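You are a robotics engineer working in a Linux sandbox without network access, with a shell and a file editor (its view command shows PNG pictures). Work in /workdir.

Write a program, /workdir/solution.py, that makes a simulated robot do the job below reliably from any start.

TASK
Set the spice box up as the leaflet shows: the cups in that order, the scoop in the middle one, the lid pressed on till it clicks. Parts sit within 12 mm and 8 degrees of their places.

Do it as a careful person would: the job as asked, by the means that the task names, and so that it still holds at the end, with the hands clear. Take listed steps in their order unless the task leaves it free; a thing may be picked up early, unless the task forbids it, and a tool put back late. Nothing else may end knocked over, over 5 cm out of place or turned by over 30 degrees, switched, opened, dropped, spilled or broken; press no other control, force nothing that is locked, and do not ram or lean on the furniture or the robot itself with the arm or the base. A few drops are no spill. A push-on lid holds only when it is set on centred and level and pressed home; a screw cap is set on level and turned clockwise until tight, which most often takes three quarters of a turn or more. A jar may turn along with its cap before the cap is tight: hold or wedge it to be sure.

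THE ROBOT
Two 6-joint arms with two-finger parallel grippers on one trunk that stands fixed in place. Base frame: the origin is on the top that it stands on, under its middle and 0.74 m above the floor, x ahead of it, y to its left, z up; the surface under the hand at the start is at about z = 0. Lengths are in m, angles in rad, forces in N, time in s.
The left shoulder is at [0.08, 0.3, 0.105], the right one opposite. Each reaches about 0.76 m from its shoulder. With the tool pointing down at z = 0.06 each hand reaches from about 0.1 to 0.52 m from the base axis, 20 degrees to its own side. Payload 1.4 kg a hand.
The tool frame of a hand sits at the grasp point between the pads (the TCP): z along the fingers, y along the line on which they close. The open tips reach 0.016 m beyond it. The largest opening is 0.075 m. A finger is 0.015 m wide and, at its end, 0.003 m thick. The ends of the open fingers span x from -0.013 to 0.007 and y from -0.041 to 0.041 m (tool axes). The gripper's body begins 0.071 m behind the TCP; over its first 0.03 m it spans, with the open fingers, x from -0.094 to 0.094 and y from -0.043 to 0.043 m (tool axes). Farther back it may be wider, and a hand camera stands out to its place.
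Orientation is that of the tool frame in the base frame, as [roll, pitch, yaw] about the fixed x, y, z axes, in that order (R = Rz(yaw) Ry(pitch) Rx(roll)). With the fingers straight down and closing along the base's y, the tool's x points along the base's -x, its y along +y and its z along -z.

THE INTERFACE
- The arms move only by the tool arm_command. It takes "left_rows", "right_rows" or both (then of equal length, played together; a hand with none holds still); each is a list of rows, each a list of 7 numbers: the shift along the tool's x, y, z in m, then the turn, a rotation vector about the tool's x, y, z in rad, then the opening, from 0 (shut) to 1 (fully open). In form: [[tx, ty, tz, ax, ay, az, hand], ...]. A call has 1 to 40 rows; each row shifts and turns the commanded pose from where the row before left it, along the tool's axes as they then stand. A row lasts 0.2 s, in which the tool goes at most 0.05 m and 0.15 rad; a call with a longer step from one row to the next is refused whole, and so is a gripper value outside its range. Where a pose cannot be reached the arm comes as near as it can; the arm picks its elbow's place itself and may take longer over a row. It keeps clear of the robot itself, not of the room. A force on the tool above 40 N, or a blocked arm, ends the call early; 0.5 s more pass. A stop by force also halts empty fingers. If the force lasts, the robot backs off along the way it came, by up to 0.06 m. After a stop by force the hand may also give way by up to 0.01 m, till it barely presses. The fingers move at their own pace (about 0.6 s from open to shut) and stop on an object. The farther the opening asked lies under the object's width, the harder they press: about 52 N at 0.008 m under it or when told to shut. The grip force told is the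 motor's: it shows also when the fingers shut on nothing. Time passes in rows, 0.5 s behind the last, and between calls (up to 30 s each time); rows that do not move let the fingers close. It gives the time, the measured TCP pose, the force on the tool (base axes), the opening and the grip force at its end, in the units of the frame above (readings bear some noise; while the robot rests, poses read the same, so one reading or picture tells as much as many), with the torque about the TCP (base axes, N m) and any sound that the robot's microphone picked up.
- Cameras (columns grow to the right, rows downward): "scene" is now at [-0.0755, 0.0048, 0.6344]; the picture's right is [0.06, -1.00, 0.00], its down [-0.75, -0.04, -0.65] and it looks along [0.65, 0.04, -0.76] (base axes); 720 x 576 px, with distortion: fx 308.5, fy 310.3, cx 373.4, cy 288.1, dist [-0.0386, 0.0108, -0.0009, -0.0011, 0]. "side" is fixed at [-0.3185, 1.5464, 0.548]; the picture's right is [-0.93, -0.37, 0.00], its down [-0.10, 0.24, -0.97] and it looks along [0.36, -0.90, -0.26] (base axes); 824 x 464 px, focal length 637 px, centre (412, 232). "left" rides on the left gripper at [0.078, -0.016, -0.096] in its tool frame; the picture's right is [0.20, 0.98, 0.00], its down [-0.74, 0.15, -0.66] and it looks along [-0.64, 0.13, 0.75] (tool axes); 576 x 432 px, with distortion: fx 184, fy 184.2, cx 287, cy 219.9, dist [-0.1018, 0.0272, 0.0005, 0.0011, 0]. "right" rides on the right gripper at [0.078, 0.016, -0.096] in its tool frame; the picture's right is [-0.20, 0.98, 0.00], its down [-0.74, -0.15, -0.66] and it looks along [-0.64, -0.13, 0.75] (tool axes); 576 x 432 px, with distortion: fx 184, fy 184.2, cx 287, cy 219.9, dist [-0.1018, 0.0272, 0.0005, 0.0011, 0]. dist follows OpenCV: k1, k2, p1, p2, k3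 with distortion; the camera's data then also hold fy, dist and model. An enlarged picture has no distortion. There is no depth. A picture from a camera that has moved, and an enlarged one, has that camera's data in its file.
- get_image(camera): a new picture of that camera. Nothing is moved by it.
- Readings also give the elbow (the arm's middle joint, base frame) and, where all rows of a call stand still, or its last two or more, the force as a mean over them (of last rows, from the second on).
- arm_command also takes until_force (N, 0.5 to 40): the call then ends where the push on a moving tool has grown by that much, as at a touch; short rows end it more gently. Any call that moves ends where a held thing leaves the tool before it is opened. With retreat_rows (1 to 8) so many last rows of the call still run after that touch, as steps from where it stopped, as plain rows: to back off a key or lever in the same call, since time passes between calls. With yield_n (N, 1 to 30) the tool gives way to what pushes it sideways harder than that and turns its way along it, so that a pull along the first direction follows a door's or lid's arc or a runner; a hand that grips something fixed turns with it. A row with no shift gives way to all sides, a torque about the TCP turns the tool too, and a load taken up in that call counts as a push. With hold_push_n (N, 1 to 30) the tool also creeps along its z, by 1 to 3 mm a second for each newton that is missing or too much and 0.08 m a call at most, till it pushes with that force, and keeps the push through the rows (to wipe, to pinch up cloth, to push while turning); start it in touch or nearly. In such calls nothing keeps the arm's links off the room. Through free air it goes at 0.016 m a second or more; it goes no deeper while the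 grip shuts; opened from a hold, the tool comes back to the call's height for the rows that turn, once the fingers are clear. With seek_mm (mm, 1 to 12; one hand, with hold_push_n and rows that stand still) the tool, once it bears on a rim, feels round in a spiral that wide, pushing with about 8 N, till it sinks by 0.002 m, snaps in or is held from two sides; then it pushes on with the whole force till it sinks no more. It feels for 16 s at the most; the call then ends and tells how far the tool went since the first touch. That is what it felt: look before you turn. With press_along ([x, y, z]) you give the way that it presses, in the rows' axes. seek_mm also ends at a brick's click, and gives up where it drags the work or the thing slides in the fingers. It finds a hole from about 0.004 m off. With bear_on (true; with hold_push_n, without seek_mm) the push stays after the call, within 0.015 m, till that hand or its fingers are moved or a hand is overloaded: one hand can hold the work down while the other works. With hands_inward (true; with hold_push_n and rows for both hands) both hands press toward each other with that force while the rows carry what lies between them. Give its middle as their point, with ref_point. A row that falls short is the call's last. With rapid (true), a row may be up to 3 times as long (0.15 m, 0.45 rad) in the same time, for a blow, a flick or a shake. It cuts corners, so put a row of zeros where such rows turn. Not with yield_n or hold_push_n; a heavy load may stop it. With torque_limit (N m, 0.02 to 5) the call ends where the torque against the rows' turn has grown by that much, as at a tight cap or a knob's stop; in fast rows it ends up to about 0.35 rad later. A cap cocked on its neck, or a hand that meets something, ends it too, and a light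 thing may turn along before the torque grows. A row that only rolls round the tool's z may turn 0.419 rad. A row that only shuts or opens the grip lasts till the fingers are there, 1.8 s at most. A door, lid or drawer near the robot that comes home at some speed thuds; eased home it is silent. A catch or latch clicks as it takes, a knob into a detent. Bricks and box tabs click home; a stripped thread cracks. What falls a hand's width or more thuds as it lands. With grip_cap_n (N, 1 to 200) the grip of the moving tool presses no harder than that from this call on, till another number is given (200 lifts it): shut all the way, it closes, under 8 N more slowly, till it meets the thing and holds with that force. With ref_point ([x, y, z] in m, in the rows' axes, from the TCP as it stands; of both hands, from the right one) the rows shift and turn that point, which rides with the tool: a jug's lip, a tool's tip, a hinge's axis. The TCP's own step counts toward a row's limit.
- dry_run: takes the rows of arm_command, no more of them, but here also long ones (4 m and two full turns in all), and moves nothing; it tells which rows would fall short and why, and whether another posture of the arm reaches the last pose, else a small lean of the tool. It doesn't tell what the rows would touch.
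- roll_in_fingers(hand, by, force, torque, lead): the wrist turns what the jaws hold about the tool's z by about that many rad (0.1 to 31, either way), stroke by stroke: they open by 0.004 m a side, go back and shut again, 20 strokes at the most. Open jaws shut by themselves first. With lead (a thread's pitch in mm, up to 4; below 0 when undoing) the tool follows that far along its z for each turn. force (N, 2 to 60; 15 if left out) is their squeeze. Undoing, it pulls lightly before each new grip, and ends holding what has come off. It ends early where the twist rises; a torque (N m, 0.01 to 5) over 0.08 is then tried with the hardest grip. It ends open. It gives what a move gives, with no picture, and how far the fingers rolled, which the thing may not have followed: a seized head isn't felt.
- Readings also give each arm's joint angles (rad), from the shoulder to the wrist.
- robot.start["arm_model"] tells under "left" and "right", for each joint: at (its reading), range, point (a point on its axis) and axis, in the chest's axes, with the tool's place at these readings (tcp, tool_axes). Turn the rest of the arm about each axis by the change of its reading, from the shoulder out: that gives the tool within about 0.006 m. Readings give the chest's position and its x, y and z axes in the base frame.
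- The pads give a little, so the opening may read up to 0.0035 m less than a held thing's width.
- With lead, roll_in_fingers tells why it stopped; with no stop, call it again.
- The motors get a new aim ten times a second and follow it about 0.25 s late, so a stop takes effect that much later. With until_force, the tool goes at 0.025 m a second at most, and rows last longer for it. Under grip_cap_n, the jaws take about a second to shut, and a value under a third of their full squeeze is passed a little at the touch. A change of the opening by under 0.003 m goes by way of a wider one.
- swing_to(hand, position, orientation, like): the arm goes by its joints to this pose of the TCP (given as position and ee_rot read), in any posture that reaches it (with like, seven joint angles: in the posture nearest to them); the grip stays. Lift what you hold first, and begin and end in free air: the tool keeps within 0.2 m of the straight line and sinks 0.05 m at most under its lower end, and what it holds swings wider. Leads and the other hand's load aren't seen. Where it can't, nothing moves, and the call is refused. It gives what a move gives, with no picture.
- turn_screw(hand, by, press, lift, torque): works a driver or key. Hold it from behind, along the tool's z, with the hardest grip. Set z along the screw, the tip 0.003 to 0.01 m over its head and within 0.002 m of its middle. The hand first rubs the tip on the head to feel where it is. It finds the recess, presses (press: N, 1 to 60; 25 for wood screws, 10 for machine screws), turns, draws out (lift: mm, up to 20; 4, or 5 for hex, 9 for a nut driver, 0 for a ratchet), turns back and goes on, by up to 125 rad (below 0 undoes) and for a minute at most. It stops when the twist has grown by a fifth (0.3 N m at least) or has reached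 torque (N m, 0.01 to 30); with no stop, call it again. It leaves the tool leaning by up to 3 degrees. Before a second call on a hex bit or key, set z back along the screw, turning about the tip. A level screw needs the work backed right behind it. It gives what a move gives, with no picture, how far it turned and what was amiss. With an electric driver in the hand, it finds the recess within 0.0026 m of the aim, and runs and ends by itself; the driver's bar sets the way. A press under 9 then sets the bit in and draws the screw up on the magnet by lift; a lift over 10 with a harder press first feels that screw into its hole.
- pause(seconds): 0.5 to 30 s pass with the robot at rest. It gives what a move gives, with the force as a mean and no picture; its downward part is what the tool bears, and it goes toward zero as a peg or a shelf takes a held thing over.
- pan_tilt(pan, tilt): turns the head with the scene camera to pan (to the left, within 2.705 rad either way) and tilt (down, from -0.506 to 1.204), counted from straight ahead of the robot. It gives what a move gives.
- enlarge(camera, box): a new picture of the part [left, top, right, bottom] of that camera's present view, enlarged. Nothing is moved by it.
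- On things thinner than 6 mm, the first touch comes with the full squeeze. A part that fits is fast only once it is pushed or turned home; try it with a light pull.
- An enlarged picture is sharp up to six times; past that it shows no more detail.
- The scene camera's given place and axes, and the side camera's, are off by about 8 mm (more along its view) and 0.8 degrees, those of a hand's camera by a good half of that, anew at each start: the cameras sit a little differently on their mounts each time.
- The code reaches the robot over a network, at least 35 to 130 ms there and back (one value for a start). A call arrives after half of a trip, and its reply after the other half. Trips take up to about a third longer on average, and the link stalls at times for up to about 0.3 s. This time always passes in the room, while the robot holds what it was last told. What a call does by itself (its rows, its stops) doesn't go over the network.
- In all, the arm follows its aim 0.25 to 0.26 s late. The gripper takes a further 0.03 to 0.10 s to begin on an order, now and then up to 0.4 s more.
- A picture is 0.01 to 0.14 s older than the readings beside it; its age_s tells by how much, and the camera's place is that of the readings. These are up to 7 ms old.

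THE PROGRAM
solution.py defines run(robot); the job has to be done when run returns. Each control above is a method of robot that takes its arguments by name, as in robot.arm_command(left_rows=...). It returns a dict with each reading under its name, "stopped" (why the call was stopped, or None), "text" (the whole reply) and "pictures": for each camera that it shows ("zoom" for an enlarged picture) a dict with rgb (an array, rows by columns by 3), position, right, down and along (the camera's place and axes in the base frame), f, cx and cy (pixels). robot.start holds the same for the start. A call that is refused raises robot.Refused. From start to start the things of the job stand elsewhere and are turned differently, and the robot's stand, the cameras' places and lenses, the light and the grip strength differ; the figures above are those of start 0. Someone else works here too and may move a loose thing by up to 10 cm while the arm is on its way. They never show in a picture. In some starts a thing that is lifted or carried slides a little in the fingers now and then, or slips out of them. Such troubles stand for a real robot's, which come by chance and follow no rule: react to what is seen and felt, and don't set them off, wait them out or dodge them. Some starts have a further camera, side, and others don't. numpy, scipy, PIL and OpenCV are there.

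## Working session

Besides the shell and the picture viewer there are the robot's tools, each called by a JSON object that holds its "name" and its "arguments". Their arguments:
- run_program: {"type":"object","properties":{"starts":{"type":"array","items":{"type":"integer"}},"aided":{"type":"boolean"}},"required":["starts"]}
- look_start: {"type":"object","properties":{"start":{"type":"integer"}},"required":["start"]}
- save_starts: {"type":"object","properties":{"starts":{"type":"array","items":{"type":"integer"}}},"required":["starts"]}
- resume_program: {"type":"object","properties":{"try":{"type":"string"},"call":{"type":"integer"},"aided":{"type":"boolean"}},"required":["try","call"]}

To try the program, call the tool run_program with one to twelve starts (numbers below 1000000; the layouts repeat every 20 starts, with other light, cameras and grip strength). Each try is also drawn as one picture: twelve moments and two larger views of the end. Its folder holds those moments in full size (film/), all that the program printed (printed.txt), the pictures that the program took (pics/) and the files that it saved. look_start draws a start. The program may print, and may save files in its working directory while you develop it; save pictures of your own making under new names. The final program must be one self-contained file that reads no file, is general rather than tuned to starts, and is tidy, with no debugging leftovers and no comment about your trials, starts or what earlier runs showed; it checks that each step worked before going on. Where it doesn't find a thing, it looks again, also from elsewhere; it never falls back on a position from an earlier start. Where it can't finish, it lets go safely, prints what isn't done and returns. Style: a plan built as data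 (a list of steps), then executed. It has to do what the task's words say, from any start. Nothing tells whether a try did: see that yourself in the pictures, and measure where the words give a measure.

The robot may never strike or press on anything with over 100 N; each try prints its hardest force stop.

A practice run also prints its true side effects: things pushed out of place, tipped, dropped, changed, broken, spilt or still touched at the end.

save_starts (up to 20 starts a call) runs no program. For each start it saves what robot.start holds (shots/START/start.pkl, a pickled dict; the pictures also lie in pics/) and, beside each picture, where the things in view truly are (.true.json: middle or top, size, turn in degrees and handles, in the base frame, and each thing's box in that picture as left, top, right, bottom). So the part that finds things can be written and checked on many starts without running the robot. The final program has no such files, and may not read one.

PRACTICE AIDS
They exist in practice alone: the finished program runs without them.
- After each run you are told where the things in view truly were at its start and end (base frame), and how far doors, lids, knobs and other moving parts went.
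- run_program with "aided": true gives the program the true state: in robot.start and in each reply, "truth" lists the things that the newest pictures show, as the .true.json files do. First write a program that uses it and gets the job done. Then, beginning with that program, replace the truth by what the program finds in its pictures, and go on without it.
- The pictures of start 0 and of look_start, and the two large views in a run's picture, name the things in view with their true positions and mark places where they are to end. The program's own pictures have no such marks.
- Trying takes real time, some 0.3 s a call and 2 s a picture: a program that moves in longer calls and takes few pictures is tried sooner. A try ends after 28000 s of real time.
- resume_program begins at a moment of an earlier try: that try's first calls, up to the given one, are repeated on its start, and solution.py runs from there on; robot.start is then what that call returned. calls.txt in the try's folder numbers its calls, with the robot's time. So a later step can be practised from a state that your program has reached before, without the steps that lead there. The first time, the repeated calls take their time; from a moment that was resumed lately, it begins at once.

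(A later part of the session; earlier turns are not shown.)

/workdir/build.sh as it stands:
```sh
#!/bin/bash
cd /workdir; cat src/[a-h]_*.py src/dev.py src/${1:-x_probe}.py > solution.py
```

```bash
cd /workdir && cat src/d_plan.py src/e_survey.py
```

```text
# ---------------------------------------------------------------- choosing grips

# A way to hold a thing: the point of it that comes between the pads, and how far under that the fingertips go; the
# way that the hand faces, from the thing's x (None if it is round); where along the fingertips it is held; its width.
Grip = namedtuple("Grip", "cost point depth facing slide width opening")
# A kind of thing: how to measure it, the share of its edges that must show, its size, and the ways to hold it.
Kind = namedtuple("Kind", "find least radius height squeeze grips")
# An upright cylinder that the hand must keep off; with a bore it is a wall.
Obstacle = namedtuple("Obstacle", "top radius bore", defaults=(0.0,))
# How a hand stands to take or leave a thing.
Stance = namedtuple("Stance", "cost arm grip tilt yaw")

CUP_GRIPS = [Grip(cost, (0, 0, 0), 0.012, None, slide, 0.055, opening)
             for cost, slide, opening in ((0, 0, 0.072), (0.4, -0.004, 0.072), (0.4, 0.004, 0.072), (2, 0, 0.06))]
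CUP = Kind(find_cup, 0.5, CUP_RADIUS, CUP_HEIGHT, 25, CUP_GRIPS)
HANDLE_GRIPS = [Grip(0, (0.02, 0, 0), 0.006, facing, 0, 0.0075, 0.016) for facing in (np.pi, 0)]
BOWL_GRIPS = [Grip(1, (0, 0, 0), 0.006, facing, 0, 0.024, 0.033) for facing in (np.pi, 0)]
LENGTH_GRIPS = [Grip(1, (0.01, 0, 0), 0.006, facing, 0, 0.044, 0.054) for facing in (np.pi / 2, -np.pi / 2)]
SCOOP = Kind(find_scoop, 0.5, HANDLE_END, SCOOP_HEIGHT, 15, HANDLE_GRIPS + BOWL_GRIPS + LENGTH_GRIPS)
LID = Kind(find_knob, 0.5, KNOB, LID_HEIGHT, 50, [Grip(0, (0, 0, 0), 0.017, None, 0, 0.032, 0.055)])
KINDS = dict(dict.fromkeys(CUPS, CUP), scoop=SCOOP, lid=LID)

TILTS = sorted(np.radians([-15, -8, 0, 8, 14, 20, 25, 30, 35, 40]), key=lambda tilt: abs(tilt - 0.33))
YAWS = np.radians(np.arange(-180, 180, 10))
HAND_BODY = np.array([[x, y, z] for x, z in ((0.094, -0.078), (0.06, -0.09), (0.007, -0.071), (-0.094, -0.071))
                      for y in np.linspace(-0.042, 0.042, 5)])
WORST = 14


def finger_points(gap):
    points = [[x, gap / 2 + max(0.003, 0.0014 + 0.16 * up, 0.4 * up - 0.006), FINGERTIP[2] - up]
              for up in (0, 0.003, 0.006, 0.009, 0.012, 0.016, 0.02, 0.026, 0.035, 0.05)
              for x in np.linspace(-0.007 - up, 0.007, 7)]
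    return np.vstack([points, np.multiply(points, [1, -1, 1])])


def clearance(points, obstacles):
    """The least distance of any of the points from the obstacles."""
    least = 1.0
    for top, radius, bore in obstacles:
        out = radial(points - top)
        least = min(least, np.maximum(np.maximum(out - radius, bore - out), points[:, 2] - top[2]).min())
    return least


def grip_tip(grip):
    return FINGERTIP + [grip.slide, 0, 0]


def grip_point(pose, grip):
    return pose.at(np.array(grip.point)) - grip.depth * UP


class Site:
    """A thing's pose at which a hand is to take or leave it with one grip."""

    def __init__(self, pose, grip, gap, obstacles, arms, cost):
        self.point, self.grip, self.fingers = grip_point(pose, grip), grip, finger_points(gap)
        self.yaws = YAWS if grip.facing is None else [pose.yaw + grip.facing]
        self.obstacles = [obstacle for obstacle in obstacles if radial(obstacle.top - self.point) < obstacle.radius + 0.15]
        self.arms = [arm for arm in arms if radial(self.point - arm.foot) < 0.63]
        self.cost, self.queues = cost, {}
        if grip.facing is not None:
            self.cost += (np.arcsin(pose.axes[2] @ heading(grip.facing + np.pi / 2)) / 0.25) ** 2

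    def twist(self, arm, place, axes):
        """What it costs that the wrist is rolled."""
        roll = abs(wrap(attitude_angles(axes)[0] - bearing(self.point - arm.foot)))
        return 0.3 * roll ** 2 + (max(roll - 1.8, 0) / 0.08) ** 2

    def crowding(self, arm, place, axes):
        """What it costs that fingers and hand come near other things, or near the arm's own foot."""
        body = place + HAND_BODY @ axes.T
        room = min(clearance(body, self.obstacles), body[:, 2].min() - 0.004)
        own = radial(np.vstack([body, place]) - arm.foot).min()
        return ((max(0.004 - clearance(place + self.fingers @ axes.T, self.obstacles), 0) / 0.002) ** 2
                + (max(0.022 - room, 0) / 0.006) ** 2 + (max(0.09 - own, 0) / 0.03) ** 2)

    def strain(self, arm, place, axes):
        """What it costs that the arm comes near the end of its reach."""
        out = heading(bearing(place - arm.foot))
        place, axes = arm.as_read(place + 0.008 * out, turn(0.05 * np.cross(UP, out)) @ axes)
        return sum((arm.chain.shortfall(place + rise * UP, axes) / allowed) ** 2 for rise, allowed in ((0, 0.02), (0.065, 0.04)))

    def blocking(self, arm, place, axes):
        near = min(radial(self.point - arm.foot), radial(self.point)) < 0.19
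        return np.inf if near and not arm.is_clear(place - 0.004 * heading(bearing(place - arm.foot)), axes) else 0.0

    def stance(self, arm, tilt, limit):
        """The least costly way for an arm to stand here with this tilt, if it costs less than limit."""
        costs = self.twist, self.crowding, self.strain, self.blocking
        queue = self.queues.setdefault((arm, tilt), [(self.cost, 0, yaw) for yaw in self.yaws])
        while arm in self.arms and queue[0][0] < limit:
            cost, stage, yaw = queue[0]
            if stage == len(costs):
                return Stance(cost, arm, self.grip, tilt, yaw)
            axes = attitude(yaw, tilt)
            cost += costs[stage](arm, self.point - axes @ grip_tip(self.grip), axes)
            heapq.heapreplace(queue, (cost, stage + 1, yaw))
        return None


def best_carry(sources, targets, limit=WORST):
    """The best stance in which to take a thing, with the cost of the whole carry.

    Sources and targets map grips to sites.  Arm and tilt stay the same, so that the thing stays upright.
    """
    best = None
    for tilt, grip in itertools.product(TILTS, [grip for grip in sources if grip in targets]):
        cost = grip.cost + ((tilt - 0.3) / 0.35) ** 2 + (max(tilt - 0.45, 0) / 0.11) ** 2
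        for arm in sources[grip].arms:
            end = targets[grip].stance(arm, tilt, limit - cost)
            start = end and sources[grip].stance(arm, tilt, limit - cost - end.cost)
            if start:
                limit = cost + start.cost + end.cost
                best = start._replace(cost=limit)
    return best

# ---------------------------------------------------------------- looking over the table

CELL = 0.001
TABLE = np.stack(np.meshgrid(np.arange(0.0, 0.7, CELL), np.arange(-0.76, 0.7, CELL), [0.0], indexing="ij"), -1)[:, :, 0]
TILES = [[left, top, left + 0.4, top + 0.4] for left in (0.0, 0.3, 0.6) for top in (0.2, 0.52)]


def from_above(views, images, z):
    """The images laid on a level plane; where several show a cell, the one that has it nearest its middle."""
    plan, best = None, np.zeros(TABLE.shape[:2])
    for view, image in zip(views, images):
        coarse = view.pixel(TABLE[::10, ::10] + [4.5 * CELL, 4.5 * CELL, z]).astype(np.float32)
        pixels = cv2.resize(coarse, None, fx=10, fy=10, interpolation=cv2.INTER_LINEAR)
        inset = np.minimum(pixels, view.size - 1 - pixels).min(-1)
        part = sample(image, pixels)
        plan = np.zeros_like(part) if plan is None else plan
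        plan[inset > best], best = part[inset > best], np.maximum(best, inset)
    return plan


def shifted(plan, vector):
    matrix = np.array([[1, 0, -vector[1] / CELL], [0, 1, -vector[0] / CELL]])
    return cv2.warpAffine(plan, matrix, plan.shape[::-1], borderMode=cv2.BORDER_REPLICATE)


def best_cells(scores, z, apart, count):
    """The places of the highest peaks of a plan."""
    tops = scores == cv2.dilate(scores, np.ones((15, 15)))
    tops &= scores > 0
    points = TABLE[tops] + z * UP
    return [points[i] for i in peaks(points, scores[tops], apart, count)] if tops.any() else []


def ring_scores(whiteness, radius):
    """How well a thin bright ring fits around each cell."""
    scores = np.zeros_like(whiteness)
    for way in map(heading, np.arange(24) * np.pi / 24):
        line = whiteness - np.maximum(shifted(whiteness, 0.003 * way), shifted(whiteness, -0.003 * way))
        line = blur(np.sqrt(np.clip(line, 0, 20)), 30 * radius)
        scores += shifted(line, radius * way) + shifted(line, -radius * way)
    return scores / 48


def spice_colour(view, top):
    """The colour of what a cup holds."""
    points = top + np.vstack([hoop(radius, -SPICE_DEPTH, 24)[0] for radius in (0.005, 0.01, 0.015, 0.02)])
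    in_sight = radial(passing(view.place, points, top[2]) - top) < 0.021
    return np.median(sample(view.image, view.pixel(points[in_sight])), 0)


def spot_scores(plan, inner, outer):
    """By how much each cell stands out from its surroundings on nearly all sides."""
    plan = blur(plan, inner / CELL)
    around = np.sort([shifted(plan, outer * heading(angle)) for angle in np.arange(8) * np.pi / 4], 0)
    return plan - around[-2]


def colour_code(colour):
    red, green, blue = np.log(np.add(colour, 4.0))
    return np.array([red - green, blue - green, 0.35 * green])


class Survey:
    """One look over the table with the head's camera."""

    def __init__(self, robot):
        self.robot = robot
        self.whole = View(robot.get_image(camera="scene")["pictures"]["scene"])
        self.tiles = [self.enlarge([int(value) for value in np.tile(self.whole.size, 2) * tile]) for tile in TILES]
        self.whiteness = self.plan(lambda image: image.min(2), TIN_HEIGHT - 0.004)

    def enlarge(self, box):
        return View(self.robot.enlarge(camera="scene", box=box)["pictures"]["zoom"])

    def zoom(self, centre, radius):
        return self.enlarge(box_around(self.whole, circle(centre, UP, radius)[0], 4))

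    def tile(self, point):
        return max(self.tiles, key=lambda view: np.minimum(view.pixel(point), view.size - view.pixel(point)).min())

    def plan(self, measure, z):
        return from_above(self.tiles, [measure(view.image) for view in self.tiles], z)

    def rim(self, point, radius, sure):
        """The rim at a point, from a closer look if there is a doubt."""
        found = find_ring(self.tile(point), Solid(point), radius, 0.003, 0.0, 0.01, trust=0.003)
        if 0.45 < found.seen < sure:
            found = find_ring(self.zoom(point, radius + 0.02), Solid(point), radius, 0.003, 0.0, 0.01, trust=0.003)
        return self.lowered(found, point[2]).upright()

    def lowered(self, found, z):
        """A pose moved along the line of sight to the height that it is known to have."""
        return found._replace(centre=passing(self.whole.place, found.centre[None], z)[0])

    def tin(self):
        for point in best_cells(ring_scores(self.whiteness, TIN_RIM), TIN_HEIGHT, 0.03, 3):
            found = self.rim(point, TIN_RIM, 0.8)
            if found.seen > 0.55:
                return {"tin": found}
        return {}

    def cups(self, names):
        """The cups that show, told apart by their colours."""
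        points = best_cells(ring_scores(self.whiteness, CUP_RIM), CUP_HEIGHT + TRAY_FLOOR / 2, 0.045, len(names) + 3)
        rims = [rim for rim in (self.rim(point, CUP_RIM, 0.9) for point in points) if rim.seen > 0.62]
        costs = np.array([[length(colour_code(spice_colour(self.whole, rim.centre)) - colour_code(COLOURS[name]))
                           + 0.6 * (1 - rim.seen) for rim in rims] + [0.5] * len(names) for name in names])
        log("  survey cups", [round(r.seen, 2) for r in rims], np.array([costs[i, j] for i, j in zip(*linear_sum_assignment(costs))]))
        return {names[i]: rims[j] for i, j in zip(*linear_sum_assignment(costs)) if j < len(rims)}

    def lid(self):
        z = TRAY_FLOOR + LID_HEIGHT
        darkness = self.plan(lambda image: -np.log(image.max(2) + 10), z - 0.011)
        fits = [find_knob(self.tile(point), Solid(point), 0.025, 0.02)
                for point in best_cells(spot_scores(darkness, 0.006, 0.04), z, 0.04, 14)]
        for fit in sorted(fits, key=lambda fit: -fit.seen)[:3]:
            found = find_knob(self.zoom(fit.centre, 0.05), self.lowered(fit, z), 0.01, 0.05)
            log("  survey lid", fit.seen, found.seen, found.centre)
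            if found.seen > 0.68 and abs(found.centre[2] - z) < 0.07:
                return {"lid": self.lowered(found, z).upright()}
        return {}

    def scoop(self, cups):
        z = SCOOP_HEIGHT + TRAY_FLOOR / 2
        scores = spot_scores(self.plan(goldness, z), 0.005, 0.03)
        points = [point for point in best_cells(scores * (scores > 0.3), z, 0.04, 8)
                  if all(radial(passing(self.whole.place, point[None], cup[2]) - cup)[0] > CUP_RADIUS for cup in cups)]
        for point in points[:4]:
            found = find_scoop(self.zoom(point, 0.05), Solid(point), 0.02, 1.3)
            log("  survey scoop", found.seen, found.centre)
            if found.seen > 0.58:
                return {"scoop": self.lowered(found, z)}
        return {}

    def bare_spots(self):
        """Places with nothing but the table top around them."""
        plan = self.plan(lambda image: np.log(image + 10), 0.0)
        lightness, hues = plan.mean(2), blur(plan - plan.mean(2, keepdims=True), 3)
        inside = (np.abs(TABLE[..., 0] - 0.27) < 0.16) & (np.abs(TABLE[..., 1]) < 0.32)
        edges = np.abs(blur(lightness, 1.5) - blur(lightness, 4)) > 0.035
        odd = np.linalg.norm(hues - np.median(hues[:250][inside[:250]], 0), axis=2) > 0.12
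        room = cv2.distanceTransform(np.uint8(~edges & ~odd), cv2.DIST_L2, 5) * CELL * inside
        points, room = TABLE[::10, ::10].reshape(-1, 3), room[::10, ::10].ravel()
        return [points[i] for i in peaks(points, np.where(room > 0.045, room, -np.inf), 0.04, 30)]
```

```bash
cd /workdir && cat src/f_work.py
```

```text
# ---------------------------------------------------------------- the work

# What is in the fingers, how it was taken, and its pose in tool axes.
Load = namedtuple("Load", "name stance held")

# Where the cups' rims belong, from the middle of the tin's.
SUNK = (TIN_FLOOR + CUP_HEIGHT - TIN_HEIGHT) * UP
SLOTS = {MIDDLE: SUNK, **{name: SUNK + RING_RADIUS * heading(-index * np.pi / 3) for index, name in enumerate(RING)}}
# The scoop lies across the middle cup, on the spice, its handle to the right.
SCOOP_IN_CUP = Solid(np.array([0, (HANDLE_END - BOWL) / 2, SCOOP_HEIGHT - SPICE_DEPTH]), turn(-np.pi / 2 * UP))
# Where the arms wait while the head looks (azimuth to their own side, radius), and how far the head turns.
LOOKOUTS = [(1.9, 0.3, 0.0), (2.5, 0.3, 0.0), (0.9, 0.33, 0.0), (2.5, 0.3, -0.4), (2.5, 0.3, 0.4)]


class Bench:
    """The two arms and what is known of the things: their poses, and in seated those in the tin, in the tin's axes."""

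    def __init__(self, robot):
        self.robot = robot
        self.arms = [Arm(robot, "left"), Arm(robot, "right")]
        self.poses, self.seated, self.spots = {}, {}, []
        self.load, self.parked, self.spoilt = None, {}, []
        self.head = self.first_head = tuple(robot.start["head pan, tilt"])
        self.clicked = False

    # ------------------------------------------------------------ moving about

    def carries(self, arm):
        return self.load is not None and self.load.stance.arm is arm

    def go(self, arm, place, axes):
        stopped = arm.travel(place, axes, 0.03 if self.carries(arm) else 0.04)
        if stopped:
            raise Trouble(f"the {arm.side} arm was stopped on its way: {stopped}")

    def rise(self, arm):
        missing = CARRY_HEIGHT - arm.tool.centre[2]
        stopped = missing > 0.004 and arm.shift(missing * UP)
        if stopped:
            raise Trouble(f"the {arm.side} arm was stopped as it rose: {stopped}")

    def park(self, arm, azimuth=LOOKOUTS[0][0], radius=LOOKOUTS[0][1]):
        if self.parked.get(arm) != azimuth:
            yaw = azimuth * np.sign(arm.foot[1])
            tilt, height = (self.load.stance.tilt, CARRY_HEIGHT) if self.carries(arm) else (0.4, 0.2)
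            self.rise(arm)
            self.go(arm, arm.foot + radius * heading(yaw) + height * UP, attitude(yaw, tilt))
            self.parked[arm] = azimuth

    def use(self, arm):
        """Clears the way for an arm; the first time, it learns its errors from the tin."""
        for other in self.arms:
            if other is not arm and self.parked.get(other, 0) < 1.5:
                self.park(other)
        self.parked.pop(arm, None)
        if not arm.levelled:
            out = at_height(self.known("tin").centre - arm.foot, 0.0)
            self.go(arm, arm.foot + np.clip(length(out) - 0.07, 0.2, 0.44) * unit(out) + 0.15 * UP, attitude(bearing(out), 0.42))
            self.sight_tin(arm, 0.05, 0.13)
            self.sight_tin(arm)

    def hover(self, stance, point):
        axes = attitude(stance.yaw, stance.tilt)
        self.use(stance.arm)
        self.go(stance.arm, at_height(point - axes @ grip_tip(stance.grip), CARRY_HEIGHT), axes)

    # ------------------------------------------------------------ seeing from the head

    def known(self, name):
        if name not in self.poses:
            raise Trouble(f"the {name} is nowhere to be seen")
        return self.poses[name]

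    def survey(self):
        """Looks over the table, with the arms and the head elsewhere as long as a loose thing is missing."""
        things = [name for name in ["tin", *KINDS] if not self.load or name != self.load.name]
        found, self.spots = {}, []
        for azimuth, radius, pan in LOOKOUTS:
            for arm in self.arms:
                self.park(arm, azimuth, radius)
            head = self.first_head[0] + pan, self.first_head[1]
            if head != self.head:
                self.robot.pan_tilt(pan=head[0], tilt=head[1])
                self.head = head
            look = Survey(self.robot)
            self.spots = self.spots or look.bare_spots()
            if "tin" not in found:
                found.update(look.tin())
            for name, pose in look.cups([name for name in things if name in CUPS]).items():
                if name not in found and all(radial(pose.centre - found[cup].centre) > 0.04 for cup in CUPS if cup in found):
                    found[name] = pose
            if "lid" in things and "lid" not in found:
                found.update(look.lid())
            if "scoop" in things and "scoop" not in found and "scoop" not in self.seated:
                found.update(look.scoop([found[name].centre for name in CUPS if name in found]))
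            if "tin" in found and all(name in found or name in self.seated for name in things):
                break
        self.take_stock(found)

    def take_stock(self, found):
        """Takes over what the head found; the cups in the tin tell how the tin is turned."""
        self.poses = dict(found)
        tin = self.known("tin")
        inside = {name: tin.relative(found[name]) for name in CUPS
                  if name in found and radial(found[name].centre - tin.centre) < TIN_INSIDE}
        turns = [heading(bearing(inside[name].centre) - bearing(self.seated[name].centre))
                 for name in RING if name in inside and name in self.seated]
        self.poses["tin"] = tin = tin._replace(axes=turn(bearing(np.sum(turns, 0)) * UP) if turns else np.eye(3))
        self.seated = {name: pose for name, pose in self.seated.items() if name not in found}
        self.seated.update({name: Solid(at_height(tin.own(found[name].centre), SUNK[2])) for name in inside})
        self.place_seated()
        log("SURVEY", *["%s %s" % (n[:4], off_truth(n, p)) for n, p in self.poses.items()], "seated", list(self.seated), "spots", len(self.spots))

    def place_seated(self):
        self.poses.update({name: self.poses["tin"].carrying(pose) for name, pose in self.seated.items()})

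    # ------------------------------------------------------------ seeing from the hand

    def sight(self, arm, name, guess, search, slant):
        """Measures a loose thing."""
        kind = KINDS[name]
        found = kind.find(arm.look(guess.centre, kind.radius + search + 0.004), guess, search, slant)
        log("  sight", name, found.seen, (found.centre - guess.centre) * 1000, np.degrees(found.normal[:2]))
        if found.seen < kind.least or length(found.centre - guess.centre) > 2 * search:
            raise Trouble(f"the hand's camera does not find the {name} where it was")
        if kind is SCOOP:
            return found
        if found.slant > 0.2:
            raise Trouble(f"the {name} does not stand upright")
        if kind is LID:
            found = found.upright()
        return arm.learn(found, self.poses[name].centre)

    def seated_cups(self):
        return {name: pose.centre for name, pose in self.seated.items() if name in CUPS}

    def sight_tin(self, arm, search=0.02, slant=0.04):
        """Measures the tin and the cups in it from where all of its rim shows.  Gives the cups that showed."""
        known, cups = self.known("tin"), self.seated_cups()
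        view = arm.look(known.centre, TIN_RIM + search + 0.008)
        tin = find_ring(view, known, TIN_RIM, search, 0.8 * search, slant, list(cups.values()))
        log("  sight tin", tin.seen, (tin.centre - known.centre) * 1000, np.degrees(tin.normal[:2]), np.degrees(tin.yaw))
        if tin.seen < 0.45 + 0.1 * len(cups) or tin.slant > 0.22:
            raise Trouble("the hand's camera does not find the tin where it was")
        return self.accept_tin(arm, view, tin)

    def track_tin(self, arm, around, radius):
        """Measures the tin anew from close by, with whatever rims show around a point."""
        known = self.poses["tin"]
        view = arm.look(around, radius)
        tin = find_ring(view, known, TIN_RIM, 0.008, 0.005, 0.01, list(self.seated_cups().values()), 0.004)
        log("    track", tin.seen, (tin.centre - known.centre) * 1000, np.degrees(tin.normal[:2]), np.degrees(tin.yaw))
        if tin.seen < 0.3:
            raise Trouble("the tin is no longer under the hand")
        self.accept_tin(arm, view, tin)

    def accept_tin(self, arm, view, tin):
        shown = []
        for name, offset in self.seated_cups().items():
            cup = find_ring(view, tin.carrying(Solid(offset)), CUP_RIM, 0.007, 0.0, 0.003, trust=0.0004)
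            if cup.seen > 0.38:
                self.seated[name] = Solid(at_height(tin.own(cup.centre), SUNK[2]))
                shown.append(name)
        self.poses["tin"] = arm.learn(tin, at_height(self.poses["tin"].centre, TIN_HEIGHT)).upright()
        self.place_seated()
        return shown

    def overlook(self, stance):
        self.hover(stance, self.known("tin").centre - 0.065 * heading(stance.yaw))
        return self.sight_tin(stance.arm)

    def is_held(self):
        return -0.0045 < self.load.stance.arm.gap - self.load.stance.grip.width < 0.003

    def measure_load(self):
        """Measures how the thing sits in the fingers, since it may slide."""
        name, stance, held = self.load
        arm, kind = stance.arm, KINDS[name]
        if not self.is_held():
            raise Trouble(f"the {name} is not in the fingers")
        known = arm.tool.carrying(held)
        found = kind.find(arm.look(known.centre, kind.radius + 0.01), known, 0.007, 0.12)
        log("    held", name, found.seen, "gap", arm.gap * 1000, (arm.tool.own(found.centre) - held.centre) * 1000, np.degrees(turn_vector(held.axes.T @ arm.tool.relative(found).axes)), "true", off_truth(name, found))
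        if found.seen > 0.8 * kind.least:
            self.load = Load(name, stance, arm.tool.relative(found))
        elif kind is CUP:
            raise Trouble(f"the {name} does not show in the fingers")

    # ------------------------------------------------------------ where things go

    def slot(self, name):
        """A thing's place in the tin's axes.  A cup gives way a little to those that are in."""
        if name == "lid":
            return Solid(LID_PROUD * UP)
        if name == "scoop":
            return self.seated[MIDDLE].carrying(SCOOP_IN_CUP)
        trials = SLOTS[name] + [[x, y, 0] for x in ticks(0.005, 0.00025) for y in ticks(0.005, 0.00025)]
        gaps = [TIN_INSIDE - CUP_RADIUS - radial(trials)]
        gaps += [radial(trials - centre) - 2 * CUP_RADIUS for other, centre in self.seated_cups().items() if other != name]
        costs = 0.2 * radial(trials - SLOTS[name]) ** 2 + (np.maximum(0.003 - np.array(gaps), 0) ** 2).sum(0)
        return Solid(trials[np.argmin(costs)])

    def is_done(self, name):
        if name == "lid":
            return self.clicked
        if name not in self.seated:
            return False
        if name == "scoop":
            miss = self.slot(name).relative(self.seated[name])
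            return length(miss.centre) < 0.008 and length(turn_vector(miss.axes)) < np.radians(6)
        return radial(self.seated[name].centre - SLOTS[name]) < 0.007

    def obstacles(self, name):
        obstacles = []
        for other, pose in self.poses.items():
            if other == "tin":
                obstacles.append(Obstacle(pose.centre, TIN_RIM + 0.002, TIN_INSIDE))
            elif other == "lid" != name:
                obstacles += [Obstacle(pose.centre, KNOB), Obstacle(pose.centre - KNOB_HEIGHT * UP, LID_RADIUS)]
            elif other != name:
                hollow = (name, other) == ("scoop", MIDDLE)
                obstacles.append(Obstacle(pose.centre, KINDS[other].radius, hollow * (CUP_RIM - RIM_WIDTH / 2)))
        return obstacles

    def sites(self, name, pose, taking, grips=None):
        """The sites for taking or leaving a thing.  Beside the leaflet, behind the tin, only that side's arm goes."""
        x, y = pose.centre[0], pose.centre[1] - self.known("tin").centre[1]
        arms, obstacles = [arm for arm in self.arms if x < 0.495 or y * arm.foot[1] > 0], self.obstacles(name)
        return {grip: Site(pose, grip, grip.opening if taking else grip.width + 0.004, obstacles, arms,
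                           4 * self.spoilt.count(grip) if pose is self.poses.get(name) else 0)
                for grip in grips or KINDS[name].grips}

    def targets(self, name):
        return self.sites(name, self.known("tin").carrying(self.slot(name)), False, HANDLE_GRIPS if name == "scoop" else None)

    def rests(self, name):
        """Poses on the bare table from which a thing can be carried to its place, with the cost of that."""
        kind, targets, rests = KINDS[name], self.targets(name), []
        room = 0.012 + (LID_RADIUS if kind is LID else kind.radius)
        for spot in self.spots:
            near = min(radial(spot - foot) for foot in [np.zeros(3)] + [arm.foot for arm in self.arms])
            if near > 0.19 and all(radial(spot - top) > radius + room for top, radius, _ in self.obstacles(name)):
                for yaw in YAWS[::3] if kind is SCOOP else [0.0]:
                    pose = Solid(spot + kind.height * UP, turn(yaw * UP))
                    onward = best_carry(self.sites(name, pose, True, list(targets)), targets, 8)
                    if onward:
                        rests.append((onward.cost, pose))
        return sorted(rests, key=lambda rest: rest[0])

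    def plan_pickup(self, name):
        """How to take a thing: for its place if one arm can do that with ease, else for a rest on the way."""
        pose = self.known(name)
        sources = self.sites(name, pose, True)
        best = best_carry(sources, self.targets(name)) if pose.slant < 0.17 else None
        if not best or best.cost > 7:
            for onward, rest in self.rests(name):
                limit = (best.cost if best else 3 * WORST) - onward - 4
                leg = best_carry(sources, self.sites(name, rest, False), limit)
                best = leg._replace(cost=leg.cost + onward + 4) if leg else best
        if not best:
            raise Trouble(f"no grip takes the {name} on its way")
        return best

    def plan_delivery(self):
        """How to stand at the load's place, if it can be brought there as it is held."""
        name, stance, held = self.load
        site = self.targets(name).get(stance.grip)
        level = (attitude(0, stance.tilt) @ held.normal)[2] > np.cos(0.25)
        return site.stance(stance.arm, stance.tilt, WORST) if site and level else None

    def plan_rest(self):
        """Where and how to put the load down."""
        name, stance, _ = self.load
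        best, limit = None, 3 * WORST
        for onward, rest in self.rests(name):
            end = self.sites(name, rest, False, [stance.grip])[stance.grip].stance(stance.arm, stance.tilt, limit - onward)
            if end:
                best, limit = (end, rest), end.cost + onward
        if not best:
            raise Trouble(f"there is no room to put the {name} down")
        return best

    # ------------------------------------------------------------ taking and leaving

    def take(self, name, stance):
        """Steers the fingers round a thing, grips it and lifts it."""
        arm, grip, kind = stance.arm, stance.grip, KINDS[name]
        tip = grip_tip(grip)
        log("TAKE", name, arm.side, "cost %.1f tilt %.0f yaw %.0f" % (stance.cost, np.degrees(stance.tilt), np.degrees(stance.yaw)), grip)
        arm.opening = max(grip.opening, 0.05) / FULL_GAP
        self.use(arm)
        self.hover(stance, grip_point(self.poses[name], grip))
        found = self.sight(arm, name, self.poses[name], 0.03, 1.3 if kind is SCOOP else 0.05)
        for _ in range(4):
            axes = attitude(stance.yaw if grip.facing is None else found.yaw + grip.facing, stance.tilt)
            if arm.approach(tip, grip_point(found, grip) + (grip.depth + 0.014) * UP, axes):
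                raise Trouble(f"the fingers met something over the {name}")
            found = self.sight(arm, name, found, 0.012, 0.15 if kind is SCOOP else 0.03)
            if radial(grip_point(found, grip) - arm.tool.at(tip)) < min(0.003, 0.3 * (grip.opening - grip.width)):
                break
        self.poses[name] = found
        arm.set_gap(grip.opening)
        short = arm.lower(tip, grip_point(found, grip), axes)
        log("  down", name, "short", short * 1000, (arm.tool.at(tip) - grip_point(found, grip)) * 1000)
        if short > 0.35 * grip.depth:
            self.spoilt.append(grip)
            raise Trouble(f"the fingers met something beside the {name}")
        held = arm.tool.relative(found)
        if grip.facing is not None:
            held = held._replace(axes=align(held.axes @ heading(grip.facing + np.pi / 2), [0, 1, 0]) @ held.axes)
        held = held._replace(centre=held.centre - held.at(np.array(grip.point)) * [0, 1, 0])
        arm.set_gap(0.0, grip_cap_n=kind.squeeze)
        self.load = Load(name, stance, held)
        self.spoilt.append(grip)
        self.measure_load()
        self.seated.pop(name, None)
        del self.poses[name]
        self.rise(arm)
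        self.spoilt = []

    def load_pose(self):
        return self.load.stance.arm.tool.carrying(self.load.held)

    def bearing_load(self, stance, yaw):
        """The tool's axes that hold the load level (and turned to yaw, unless it is round), and its foot in them."""
        name, _, held = self.load
        axes = attitude(stance.yaw, stance.tilt)
        if (axes @ held.normal)[2] > np.cos(0.25):
            axes = align(axes @ held.normal, UP) @ axes
        if stance.grip.facing is not None:
            axes = turn((yaw - bearing(axes @ held.axes[:, 0])) * UP) @ axes
        return axes, held.centre - KINDS[name].height * axes.T @ UP

    def let_go(self):
        arm = self.load.stance.arm
        arm.set_gap(arm.gap + 0.006)
        self.load = None
        self.rise(arm)

    def set_down(self, stance, rest):
        """Lowers the load on the bare table till it touches."""
        name, arm = self.load.name, stance.arm
        log("REST", name, rest.centre, np.degrees(rest.yaw), np.degrees(stance.yaw))
        self.hover(stance, grip_point(rest, stance.grip))
        self.measure_load()
        axes, foot = self.bearing_load(stance, rest.yaw)
        if arm.approach(foot, at_height(rest.centre, 0.025), axes):
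            raise Trouble(f"the {name} met something over the table")
        short = arm.lower(foot, at_height(rest.centre, -0.015), axes)
        log("  touch at", short * 1000 - 15, arm.force, off_truth(name, self.load_pose()))
        if not self.is_held() or short > 0.03:
            raise Trouble(f"the {name} did not come down on the table")
        pose = self.load_pose().upright()
        self.poses[name] = pose._replace(centre=at_height(pose.centre, rest.centre[2]))
        self.let_go()

    def line_up(self, stance):
        """Brings the load just over its place in the tin, measuring both after each move."""
        name, arm = self.load.name, stance.arm
        for _ in range(6):
            tin, goal = self.poses["tin"], self.poses["tin"].carrying(self.slot(name))
            axes, foot = self.bearing_load(stance, goal.yaw)
            if arm.approach(foot, at_height(goal.centre, tin.centre[2] + 0.009), axes):
                raise Trouble(f"the {name} met something over the tin")
            self.measure_load()
            self.track_tin(arm, goal.centre - 0.03 * heading(stance.yaw) * (name != "lid"), 0.11 if name == "lid" else 0.075)
            goal, pose = self.poses["tin"].carrying(self.slot(name)), self.load_pose()
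            miss = radial(pose.at(-KINDS[name].height * UP) - goal.centre)
            log("  line", name, (pose.at(-KINDS[name].height * UP) - at_height(goal.centre, self.poses["tin"].centre[2])) * 1000, "slant", np.degrees(pose.slant), "true", in_tin(name))
            if miss < 0.0011 and pose.slant < 0.03:
                return
        if miss > 0.0025:
            raise Trouble(f"the {name} does not come over its place")

    def lower_load(self, stance):
        """Lowers the load into its place.  Gives by how much it stays short."""
        name = self.load.name
        goal = self.poses["tin"].carrying(self.slot(name))
        axes, foot = self.bearing_load(stance, goal.yaw)
        short = stance.arm.lower(foot, goal.centre - KINDS[name].height * UP, axes)
        log("  lowered", name, "short", short * 1000, stance.arm.force, "true", in_tin(name))
        if not self.is_held():
            raise Trouble(f"the {name} is not in the fingers")
        return short

    def seat(self, stance, slack):
        """Lines the load up and lowers it; where it stays more than slack (m) short, it is lined up anew."""
        self.overlook(stance)
        self.measure_load()
        for allowed in slack:
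            self.line_up(stance)
            if self.lower_load(stance) < allowed:
                return
            foot = self.load_pose().at(-KINDS[self.load.name].height * UP)
            stance.arm.shift((self.poses["tin"].centre[2] + 0.012 - foot[2]) * UP)
            self.measure_load()
        raise Trouble(f"the {self.load.name} does not go down into its place")

    def leave_cup(self, stance):
        name = self.load.name
        self.seat(stance, (0.005, 0.015, 0.015))
        self.seated[name] = Solid(at_height(self.poses["tin"].own(self.load_pose().centre), SUNK[2]))
        self.let_go()
        if name not in self.overlook(stance):
            del self.seated[name]
            raise Trouble(f"the {name} does not show in its place")
        log("  SEATED", name, (self.seated[name].centre - SLOTS[name]) * 1000, "true", in_tin(name))

    def leave_scoop(self, stance):
        self.seat(stance, (0.004, 0.004, 0.006))
        self.seated["scoop"] = self.poses["tin"].relative(self.load_pose())
        self.let_go()
        stance.arm.opening = 1.0
        self.overlook(stance)
        del self.seated["scoop"]
        found = self.sight(stance.arm, "scoop", self.poses["scoop"], 0.008, 0.4)
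        self.seated["scoop"] = self.poses["tin"].relative(found)
        self.place_seated()
        miss = self.slot("scoop").relative(self.seated["scoop"])
        log("  SEATED scoop", miss.centre * 1000, np.degrees(turn_vector(miss.axes)), "true", in_tin("scoop"))

    def leave_lid(self, stance):
        arm = stance.arm
        self.seat(stance, (0.006, 0.006, 0.006))
        for force in (15, 22, 30):
            arm.command([[0, 0, 0, 0, 0, 0, arm.opening]] * 10, hold_push_n=force, press_along=list(map(float, -arm.tool.axes[2])))
            log("  press", force, (self.poses["tin"].own(self.load_pose().centre)) * 1000, arm.force, "true", in_tin("lid"), arm.reading["text"][-300:])
        self.clicked = True
        self.let_go()
        self.overlook(stance)

    def put(self, name):
        """Carries a thing to its place in the tin, by way of the bare table where one grip cannot do it all."""
        leave = {"scoop": self.leave_scoop, "lid": self.leave_lid}.get(name, self.leave_cup)
        for _ in range(4):
            if not self.load:
                self.take(name, self.plan_pickup(name))
            stance = self.plan_delivery() if self.load.name == name else None
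            if stance:
                log("DELIVER", name, "cost %.1f yaw %.0f" % (stance.cost, np.degrees(stance.yaw)))
                return leave(stance)
            self.set_down(*self.plan_rest())
        raise Trouble(f"the {name} does not get to the tin")

    def recover(self):
        """After a trouble: frees the hands, unless one holds a thing well, and looks at everything anew."""
        if self.load and not self.is_held():
            self.seated.pop(self.load.name, None)
            self.load = None
        for arm in self.arms:
            if not self.carries(arm) and arm not in self.parked:
                arm.set_gap(arm.gap + 0.006)
        self.survey()
```

```bash
cd /workdir && cat src/dev.py src/x_probe.py lib.py load.py replay.py mont.py; ls runs | tail -30
```

```text
import pickle as _pickle, time as _time
np.set_printoptions(precision=2, suppress=True, linewidth=200)
_LOG = []
_OUT = open('log.txt', 'w')
_STATE = {"truth": {}, "n": 0, "t": 0}
def log(*a):
    print("[%d %.0fs]" % (_STATE["n"], _STATE["t"]), *[(np.round(x, 3) if isinstance(x, (np.ndarray, float)) else x) for x in a], flush=True, file=_OUT)
class Spy:
    def __init__(s, robot):
        s.r = robot; s.start = robot.start; s.Refused = robot.Refused
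        _STATE["truth"] = {t["name"]: t for t in robot.start.get("truth", [])}
        _LOG.append(("start", {}, s.slim(robot.start)))
    def slim(s, r):
        r = dict(r)
        r["pictures"] = {c: dict(p, rgb=None) for c, p in r.get("pictures", {}).items()}
        return r
    def __getattr__(s, name):
        def call(**kw):
            _STATE["n"] += 1
            r = getattr(s.r, name)(**kw)
            _STATE["t"] = r.get("t", _STATE["t"])
            for t in r.get("truth", []): _STATE["truth"][t["name"]] = t
            _LOG.append((name, kw, s.slim(r)))
            if r.get("stopped"): log("STOPPED", r["stopped"])
            for k in r:
                if "sound" in k or "hear" in k: log("SOUND", k, r[k])
            return r
        return call
def truth(name):
    return _STATE["truth"].get(name)
def dev_save():
    _pickle.dump(_LOG, open("log.pkl", "wb")); _pickle.dump(_POSES, open("poses.pkl", "wb"))
_NAMES = {"turmeric": "turmeric cup", "chilli": "red chilli cup", "coconut": "coconut cup", "mustard": "mustard seed cup", "pink salt": "pink salt cup",
          "cardamom": "cardamom cup", "cumin": "cumin cup", "tin": "round spice tin", "lid": "spice tin lid", "scoop": "spice scoop"}
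def true_top(name):
    t = truth(_NAMES[name])
    return at_height(t["centre"], t["foot_top_z"][1])
_POSES = {}
_enlarge = Arm.enlarge
def _spy_enlarge(self, box):
    picture = _enlarge(self, box)
    _POSES[_STATE["n"]] = (self.tool[:2], self.eye)
    return picture
Arm.enlarge = _spy_enlarge
def true_pose(name):
    t = truth(_NAMES[name])
    if not t: return None
    c = np.array(t["centre"]); h = {"tin": .05, "lid": .037, "scoop": .012}.get(name, .042)
    return c + h / 2 * UP - (0.01 * heading(np.radians(t["yaw"])) if name == "scoop" else 0), t["yaw"], t["tilt"]
def off_truth(name, pose):
    t = true_pose(name)
    return "" if not t else "%s" % np.round((pose.centre - t[0]) * 1000).astype(int) + (" y%.0f/%.0f" % (np.degrees(pose.yaw), t[1]) if name == "scoop" else "") + (" t%.0f/%.0f" % (np.degrees(pose.slant), t[2]) if t[2] > 1 else "")
def in_tin(name):
    t = true_pose(name)
    return "" if not t else "%s tilt %d%s" % (np.round((t[0] - true_pose("tin")[0]) * 1000).astype(int), t[2], " yaw %d" % t[1] if name == "scoop" else "")
def run(robot):
    robot = Spy(robot)
    try:
        b = Bench(robot)
        for a in b.arms: a.calibrate()
        b.survey()
        setbacks = 0
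        while setbacks < 4:
            pending = [n for n in ORDER if not b.is_done(n)]
            if not pending: break
            try:
                b.put(pending[0])
                if not b.is_done(pending[0]): raise Trouble("not in place")
            except Trouble as e:
                setbacks += 1
                log("TROUBLE", e)
                b.recover()
        for a in b.arms: b.park(a)
        robot.get_image(camera="scene")
        log("END", *["%s %s" % (n[:4], in_tin(n)) for n in ORDER])
    finally:
        dev_save()
ORDER = [MIDDLE, "scoop", "lid"]
import glob
for _f in sorted(glob.glob('/workdir/src/[a-h]_*.py')): exec(compile(open(_f).read(),_f,'exec'))
np.set_printoptions(precision=4, suppress=True, linewidth=200)
def log(*a): print(*[(np.round(x, 4) if isinstance(x, (np.ndarray, float)) else x) for x in a])
from load import *
class Fake:
    def __init__(s,L,p): s.start=L[0][2]; s.L=L; s.p=p; s.i=0
    def __getattr__(s,n):
        def f(**k):
            s.i+=1; r=dict(s.L[s.i][2]); assert s.L[s.i][0]==n,(s.i,n,s.L[s.i][0])
            if s.i in s.p: r['pictures']={c:s.p[s.i] for c in r['pictures']}
            return r
        return f
def arms_of(L,p):
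    f=Fake(L,p); A={s:Arm(f,s) for s in ('left','right')}
    for a in A.values(): a.calibrate()
    return A
def at_call(A,L,k):
    a=A[L[k][1]['camera']]; a.reading=[e[2] for e in L[:k] if 'left_ee_rot' in e[2]][-1]; return a
def draw(v,curves,scale=1,col=(255,0,255)):
    im=cv2.resize(v.image.astype(np.uint8),None,fx=scale,fy=scale,interpolation=cv2.INTER_CUBIC)
    for c in curves:
        for q in v.pixel(c): cv2.circle(im,tuple(int(x) for x in np.clip((q+.5)*scale,-99,9999)),1,col,-1)
    return im
def hand_view(d,k,tool=False,_c={}):
    if d not in _c: _c[d]=load(d)[1],pickle.load(open(d+'/poses.pkl','rb'))
    p,P=_c[d]; (place,axes),eye=P[k]
    return View(p[k],*eye) if tool else View(p[k],place+axes@eye[0],axes@eye[1])
import pickle,glob,os,re,numpy as np
from PIL import Image
from mont import mont
def load(d):
    L=pickle.load(open(d+'/log.pkl','rb'))
    files=sorted((f for f in glob.glob(d+'/pics/*.png') if not os.path.basename(f).startswith('000_')),key=lambda f:int(os.path.basename(f).split('_')[0]))
    k=0; pics={}
    for c,p in L[0][2]['pictures'].items():
        if os.path.exists(f'{d}/pics/000_{c}.png'): p['rgb']=np.array(Image.open(f'{d}/pics/000_{c}.png').convert('RGB'))
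    for i,(n,kw,r) in enumerate(L):
        if i==0: continue
        for c,p in r['pictures'].items():
            if k<len(files): pics[i]=Lazy(p,files[k]); k+=1
    return L,pics
class Lazy(dict):
    def __init__(s,p,f): super().__init__(p); s.file=f
    def __getitem__(s,k):
        if k=='rgb': return np.array(Image.open(s.file).convert('RGB'))
        return super().__getitem__(k)
def tr(L,i=0):
    T={}
    for e in L[:i+1]:
        for t in e[2].get('truth',[]): T[t['name']]=t
    return T
import sys,os,shutil
from lib import Fake,load
d=os.path.abspath(sys.argv[1]); L,p=load(d); src=open(sys.argv[2] if len(sys.argv)>2 else d+'/solution.py').read()
w='/tmp/replay_'+os.path.basename(d); os.makedirs(w,exist_ok=True); os.chdir(w)
g={}; exec(compile(src,'solution','exec'),g); f=Fake(L,p); f.Refused=Exception; g['run'](f)
shutil.copy('poses.pkl',d)
import sys
from PIL import Image
def mont(files,out,cols=2,scale=1.0):
    ims=[Image.open(f).convert('RGB') if isinstance(f,str) else Image.fromarray(f) for f in files]
    ims=[i.resize((int(i.width*scale),int(i.height*scale)),Image.LANCZOS) for i in ims]
    w=max(i.width for i in ims);h=max(i.height for i in ims)
    rows=(len(ims)+cols-1)//cols
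    M=Image.new('RGB',(w*cols,h*rows))
    for k,i in enumerate(ims): M.paste(i,((k%cols)*w,(k//cols)*h))
    M.save(out)
if __name__=='__main__':
    mont(sys.argv[4:],sys.argv[1],int(sys.argv[2]),float(sys.argv[3]))
006_start5
007_start0
007_start1
007_start10
007_start2
007_start3
007_start4
007_start6
007_start7
007_start8
007_start9
008_start2
009_start0
009_start1
009_start6
009_start9
010_start0
010_start6
010_start7
011_start0
011_start6
011_start7
012_start6
012_start9
013_start0
013_start10
013_start18
013_start3
013_start5
013_start7
```

```bash
cd /workdir && ./build.sh && python -c "import ast;ast.parse(open('solution.py').read())"
```

```text
(no output)
```

{"name": "run_program", "arguments": {"starts": [3,5], "aided": true}}

```text
start 3: the program ran to its end; ended at 155 s after 115 calls; force stops 0; side effects: none; picture: runs/014_start3/film.png
truly, at the start (base frame, m): round spice tin middle [0.363, 0.008, 0.025], turned 9.0 degrees; turmeric cup middle [0.189, 0.137, 0.021], turned -30.0 degrees; red chilli cup middle [0.357, 0.47, 0.021], turned -16.0 degrees; coconut cup middle [0.414, 0.237, 0.025], turned 96.0 degrees; mustard seed cup middle [0.204, 0.038, 0.021], turned -83.0 degrees; pink salt cup middle [0.216, 0.33, 0.021], turned 100.0 degrees; cardamom cup middle [0.16, 0.235, 0.021], turned -18.0 degrees; cumin cup middle [0.391, 0.315, 0.025], turned -175.0 degrees; spice scoop middle [0.164, -0.219, 0.006], turned 155.0 degrees; spice tin lid middle [0.41, -0.232, 0.023], turned -90.0 degrees; blue tray middle [0.38, 0.28, 0.006], turned -88.0 degrees; teal tray middle [0.392, -0.262, 0.006], turned -90.0 degrees; leaflet middle [0.648, 0.007, 0.133], turned -91.0 degrees
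truly, at the end (base frame, m): round spice tin middle [0.363, 0.009, 0.025], turned 9.0 degrees; turmeric cup middle [0.362, 0.008, 0.025], turned -52.0 degrees; red chilli cup middle [0.357, 0.47, 0.021], turned -16.0 degrees; coconut cup middle [0.414, 0.237, 0.025], turned 96.0 degrees; mustard seed cup middle [0.204, 0.038, 0.021], turned -83.0 degrees; pink salt cup middle [0.216, 0.33, 0.021], turned 100.0 degrees; cardamom cup middle [0.16, 0.235, 0.021], turned -18.0 degrees; cumin cup middle [0.391, 0.315, 0.025], turned -175.0 degrees; spice scoop middle [0.362, 0.009, 0.039], turned -92.0 degrees; spice tin lid middle [0.363, 0.009, 0.06], turned -50.0 degrees; folded yellow t-shirt middle [0.183, -0.709, 0.03], turned -89.0 degrees; folded yellow t-shirt middle [0.187, -0.705, 0.01], turned -91.0 degrees

start 5: the program ran to its end; ended at 163 s after 116 calls; force stops 0; side effects: none; picture: runs/014_start5/film.png
truly, at the start (base frame, m): round spice tin middle [0.378, -0.036, 0.025], turned -87.0 degrees; turmeric cup middle [0.377, 0.317, 0.025], turned 47.0 degrees; red chilli cup middle [0.481, 0.267, 0.025], turned -171.0 degrees; coconut cup middle [0.422, 0.146, 0.025], turned -136.0 degrees; mustard seed cup middle [0.19, 0.101, 0.021], turned -97.0 degrees; pink salt cup middle [0.391, 0.429, 0.021], turned -157.0 degrees; cardamom cup middle [0.291, 0.209, 0.025], turned -15.0 degrees; cumin cup middle [0.161, 0.251, 0.021], turned 108.0 degrees; spice scoop middle [0.251, -0.204, 0.01], turned -126.0 degrees; spice tin lid middle [0.391, -0.333, 0.023], turned 82.0 degrees; teal tray middle [0.363, -0.308, 0.006], turned -93.0 degrees; blue tray middle [0.389, 0.225, 0.006], turned -90.0 degrees; leaflet middle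 [0.649, 0.0, 0.133], turned -90.0 degrees
truly, at the end (base frame, m): round spice tin middle [0.378, -0.036, 0.025], turned -87.0 degrees; turmeric cup middle [0.377, -0.032, 0.025], turned 1.0 degrees; red chilli cup middle [0.481, 0.267, 0.025], turned -171.0 degrees; coconut cup middle [0.422, 0.146, 0.025], turned -136.0 degrees; mustard seed cup middle [0.19, 0.101, 0.021], turned -97.0 degrees; pink salt cup middle [0.391, 0.429, 0.021], turned -157.0 degrees; cardamom cup middle [0.291, 0.209, 0.025], turned -15.0 degrees; cumin cup middle [0.161, 0.251, 0.021], turned 108.0 degrees; spice scoop middle [0.377, -0.034, 0.039], turned -95.0 degrees; spice tin lid middle [0.378, -0.036, 0.06], turned 134.0 degrees; folded yellow t-shirt middle [0.183, -0.759, 0.03], turned -89.0 degrees; folded yellow t-shirt middle [0.187, -0.755, 0.01], turned -91.0 degrees
```

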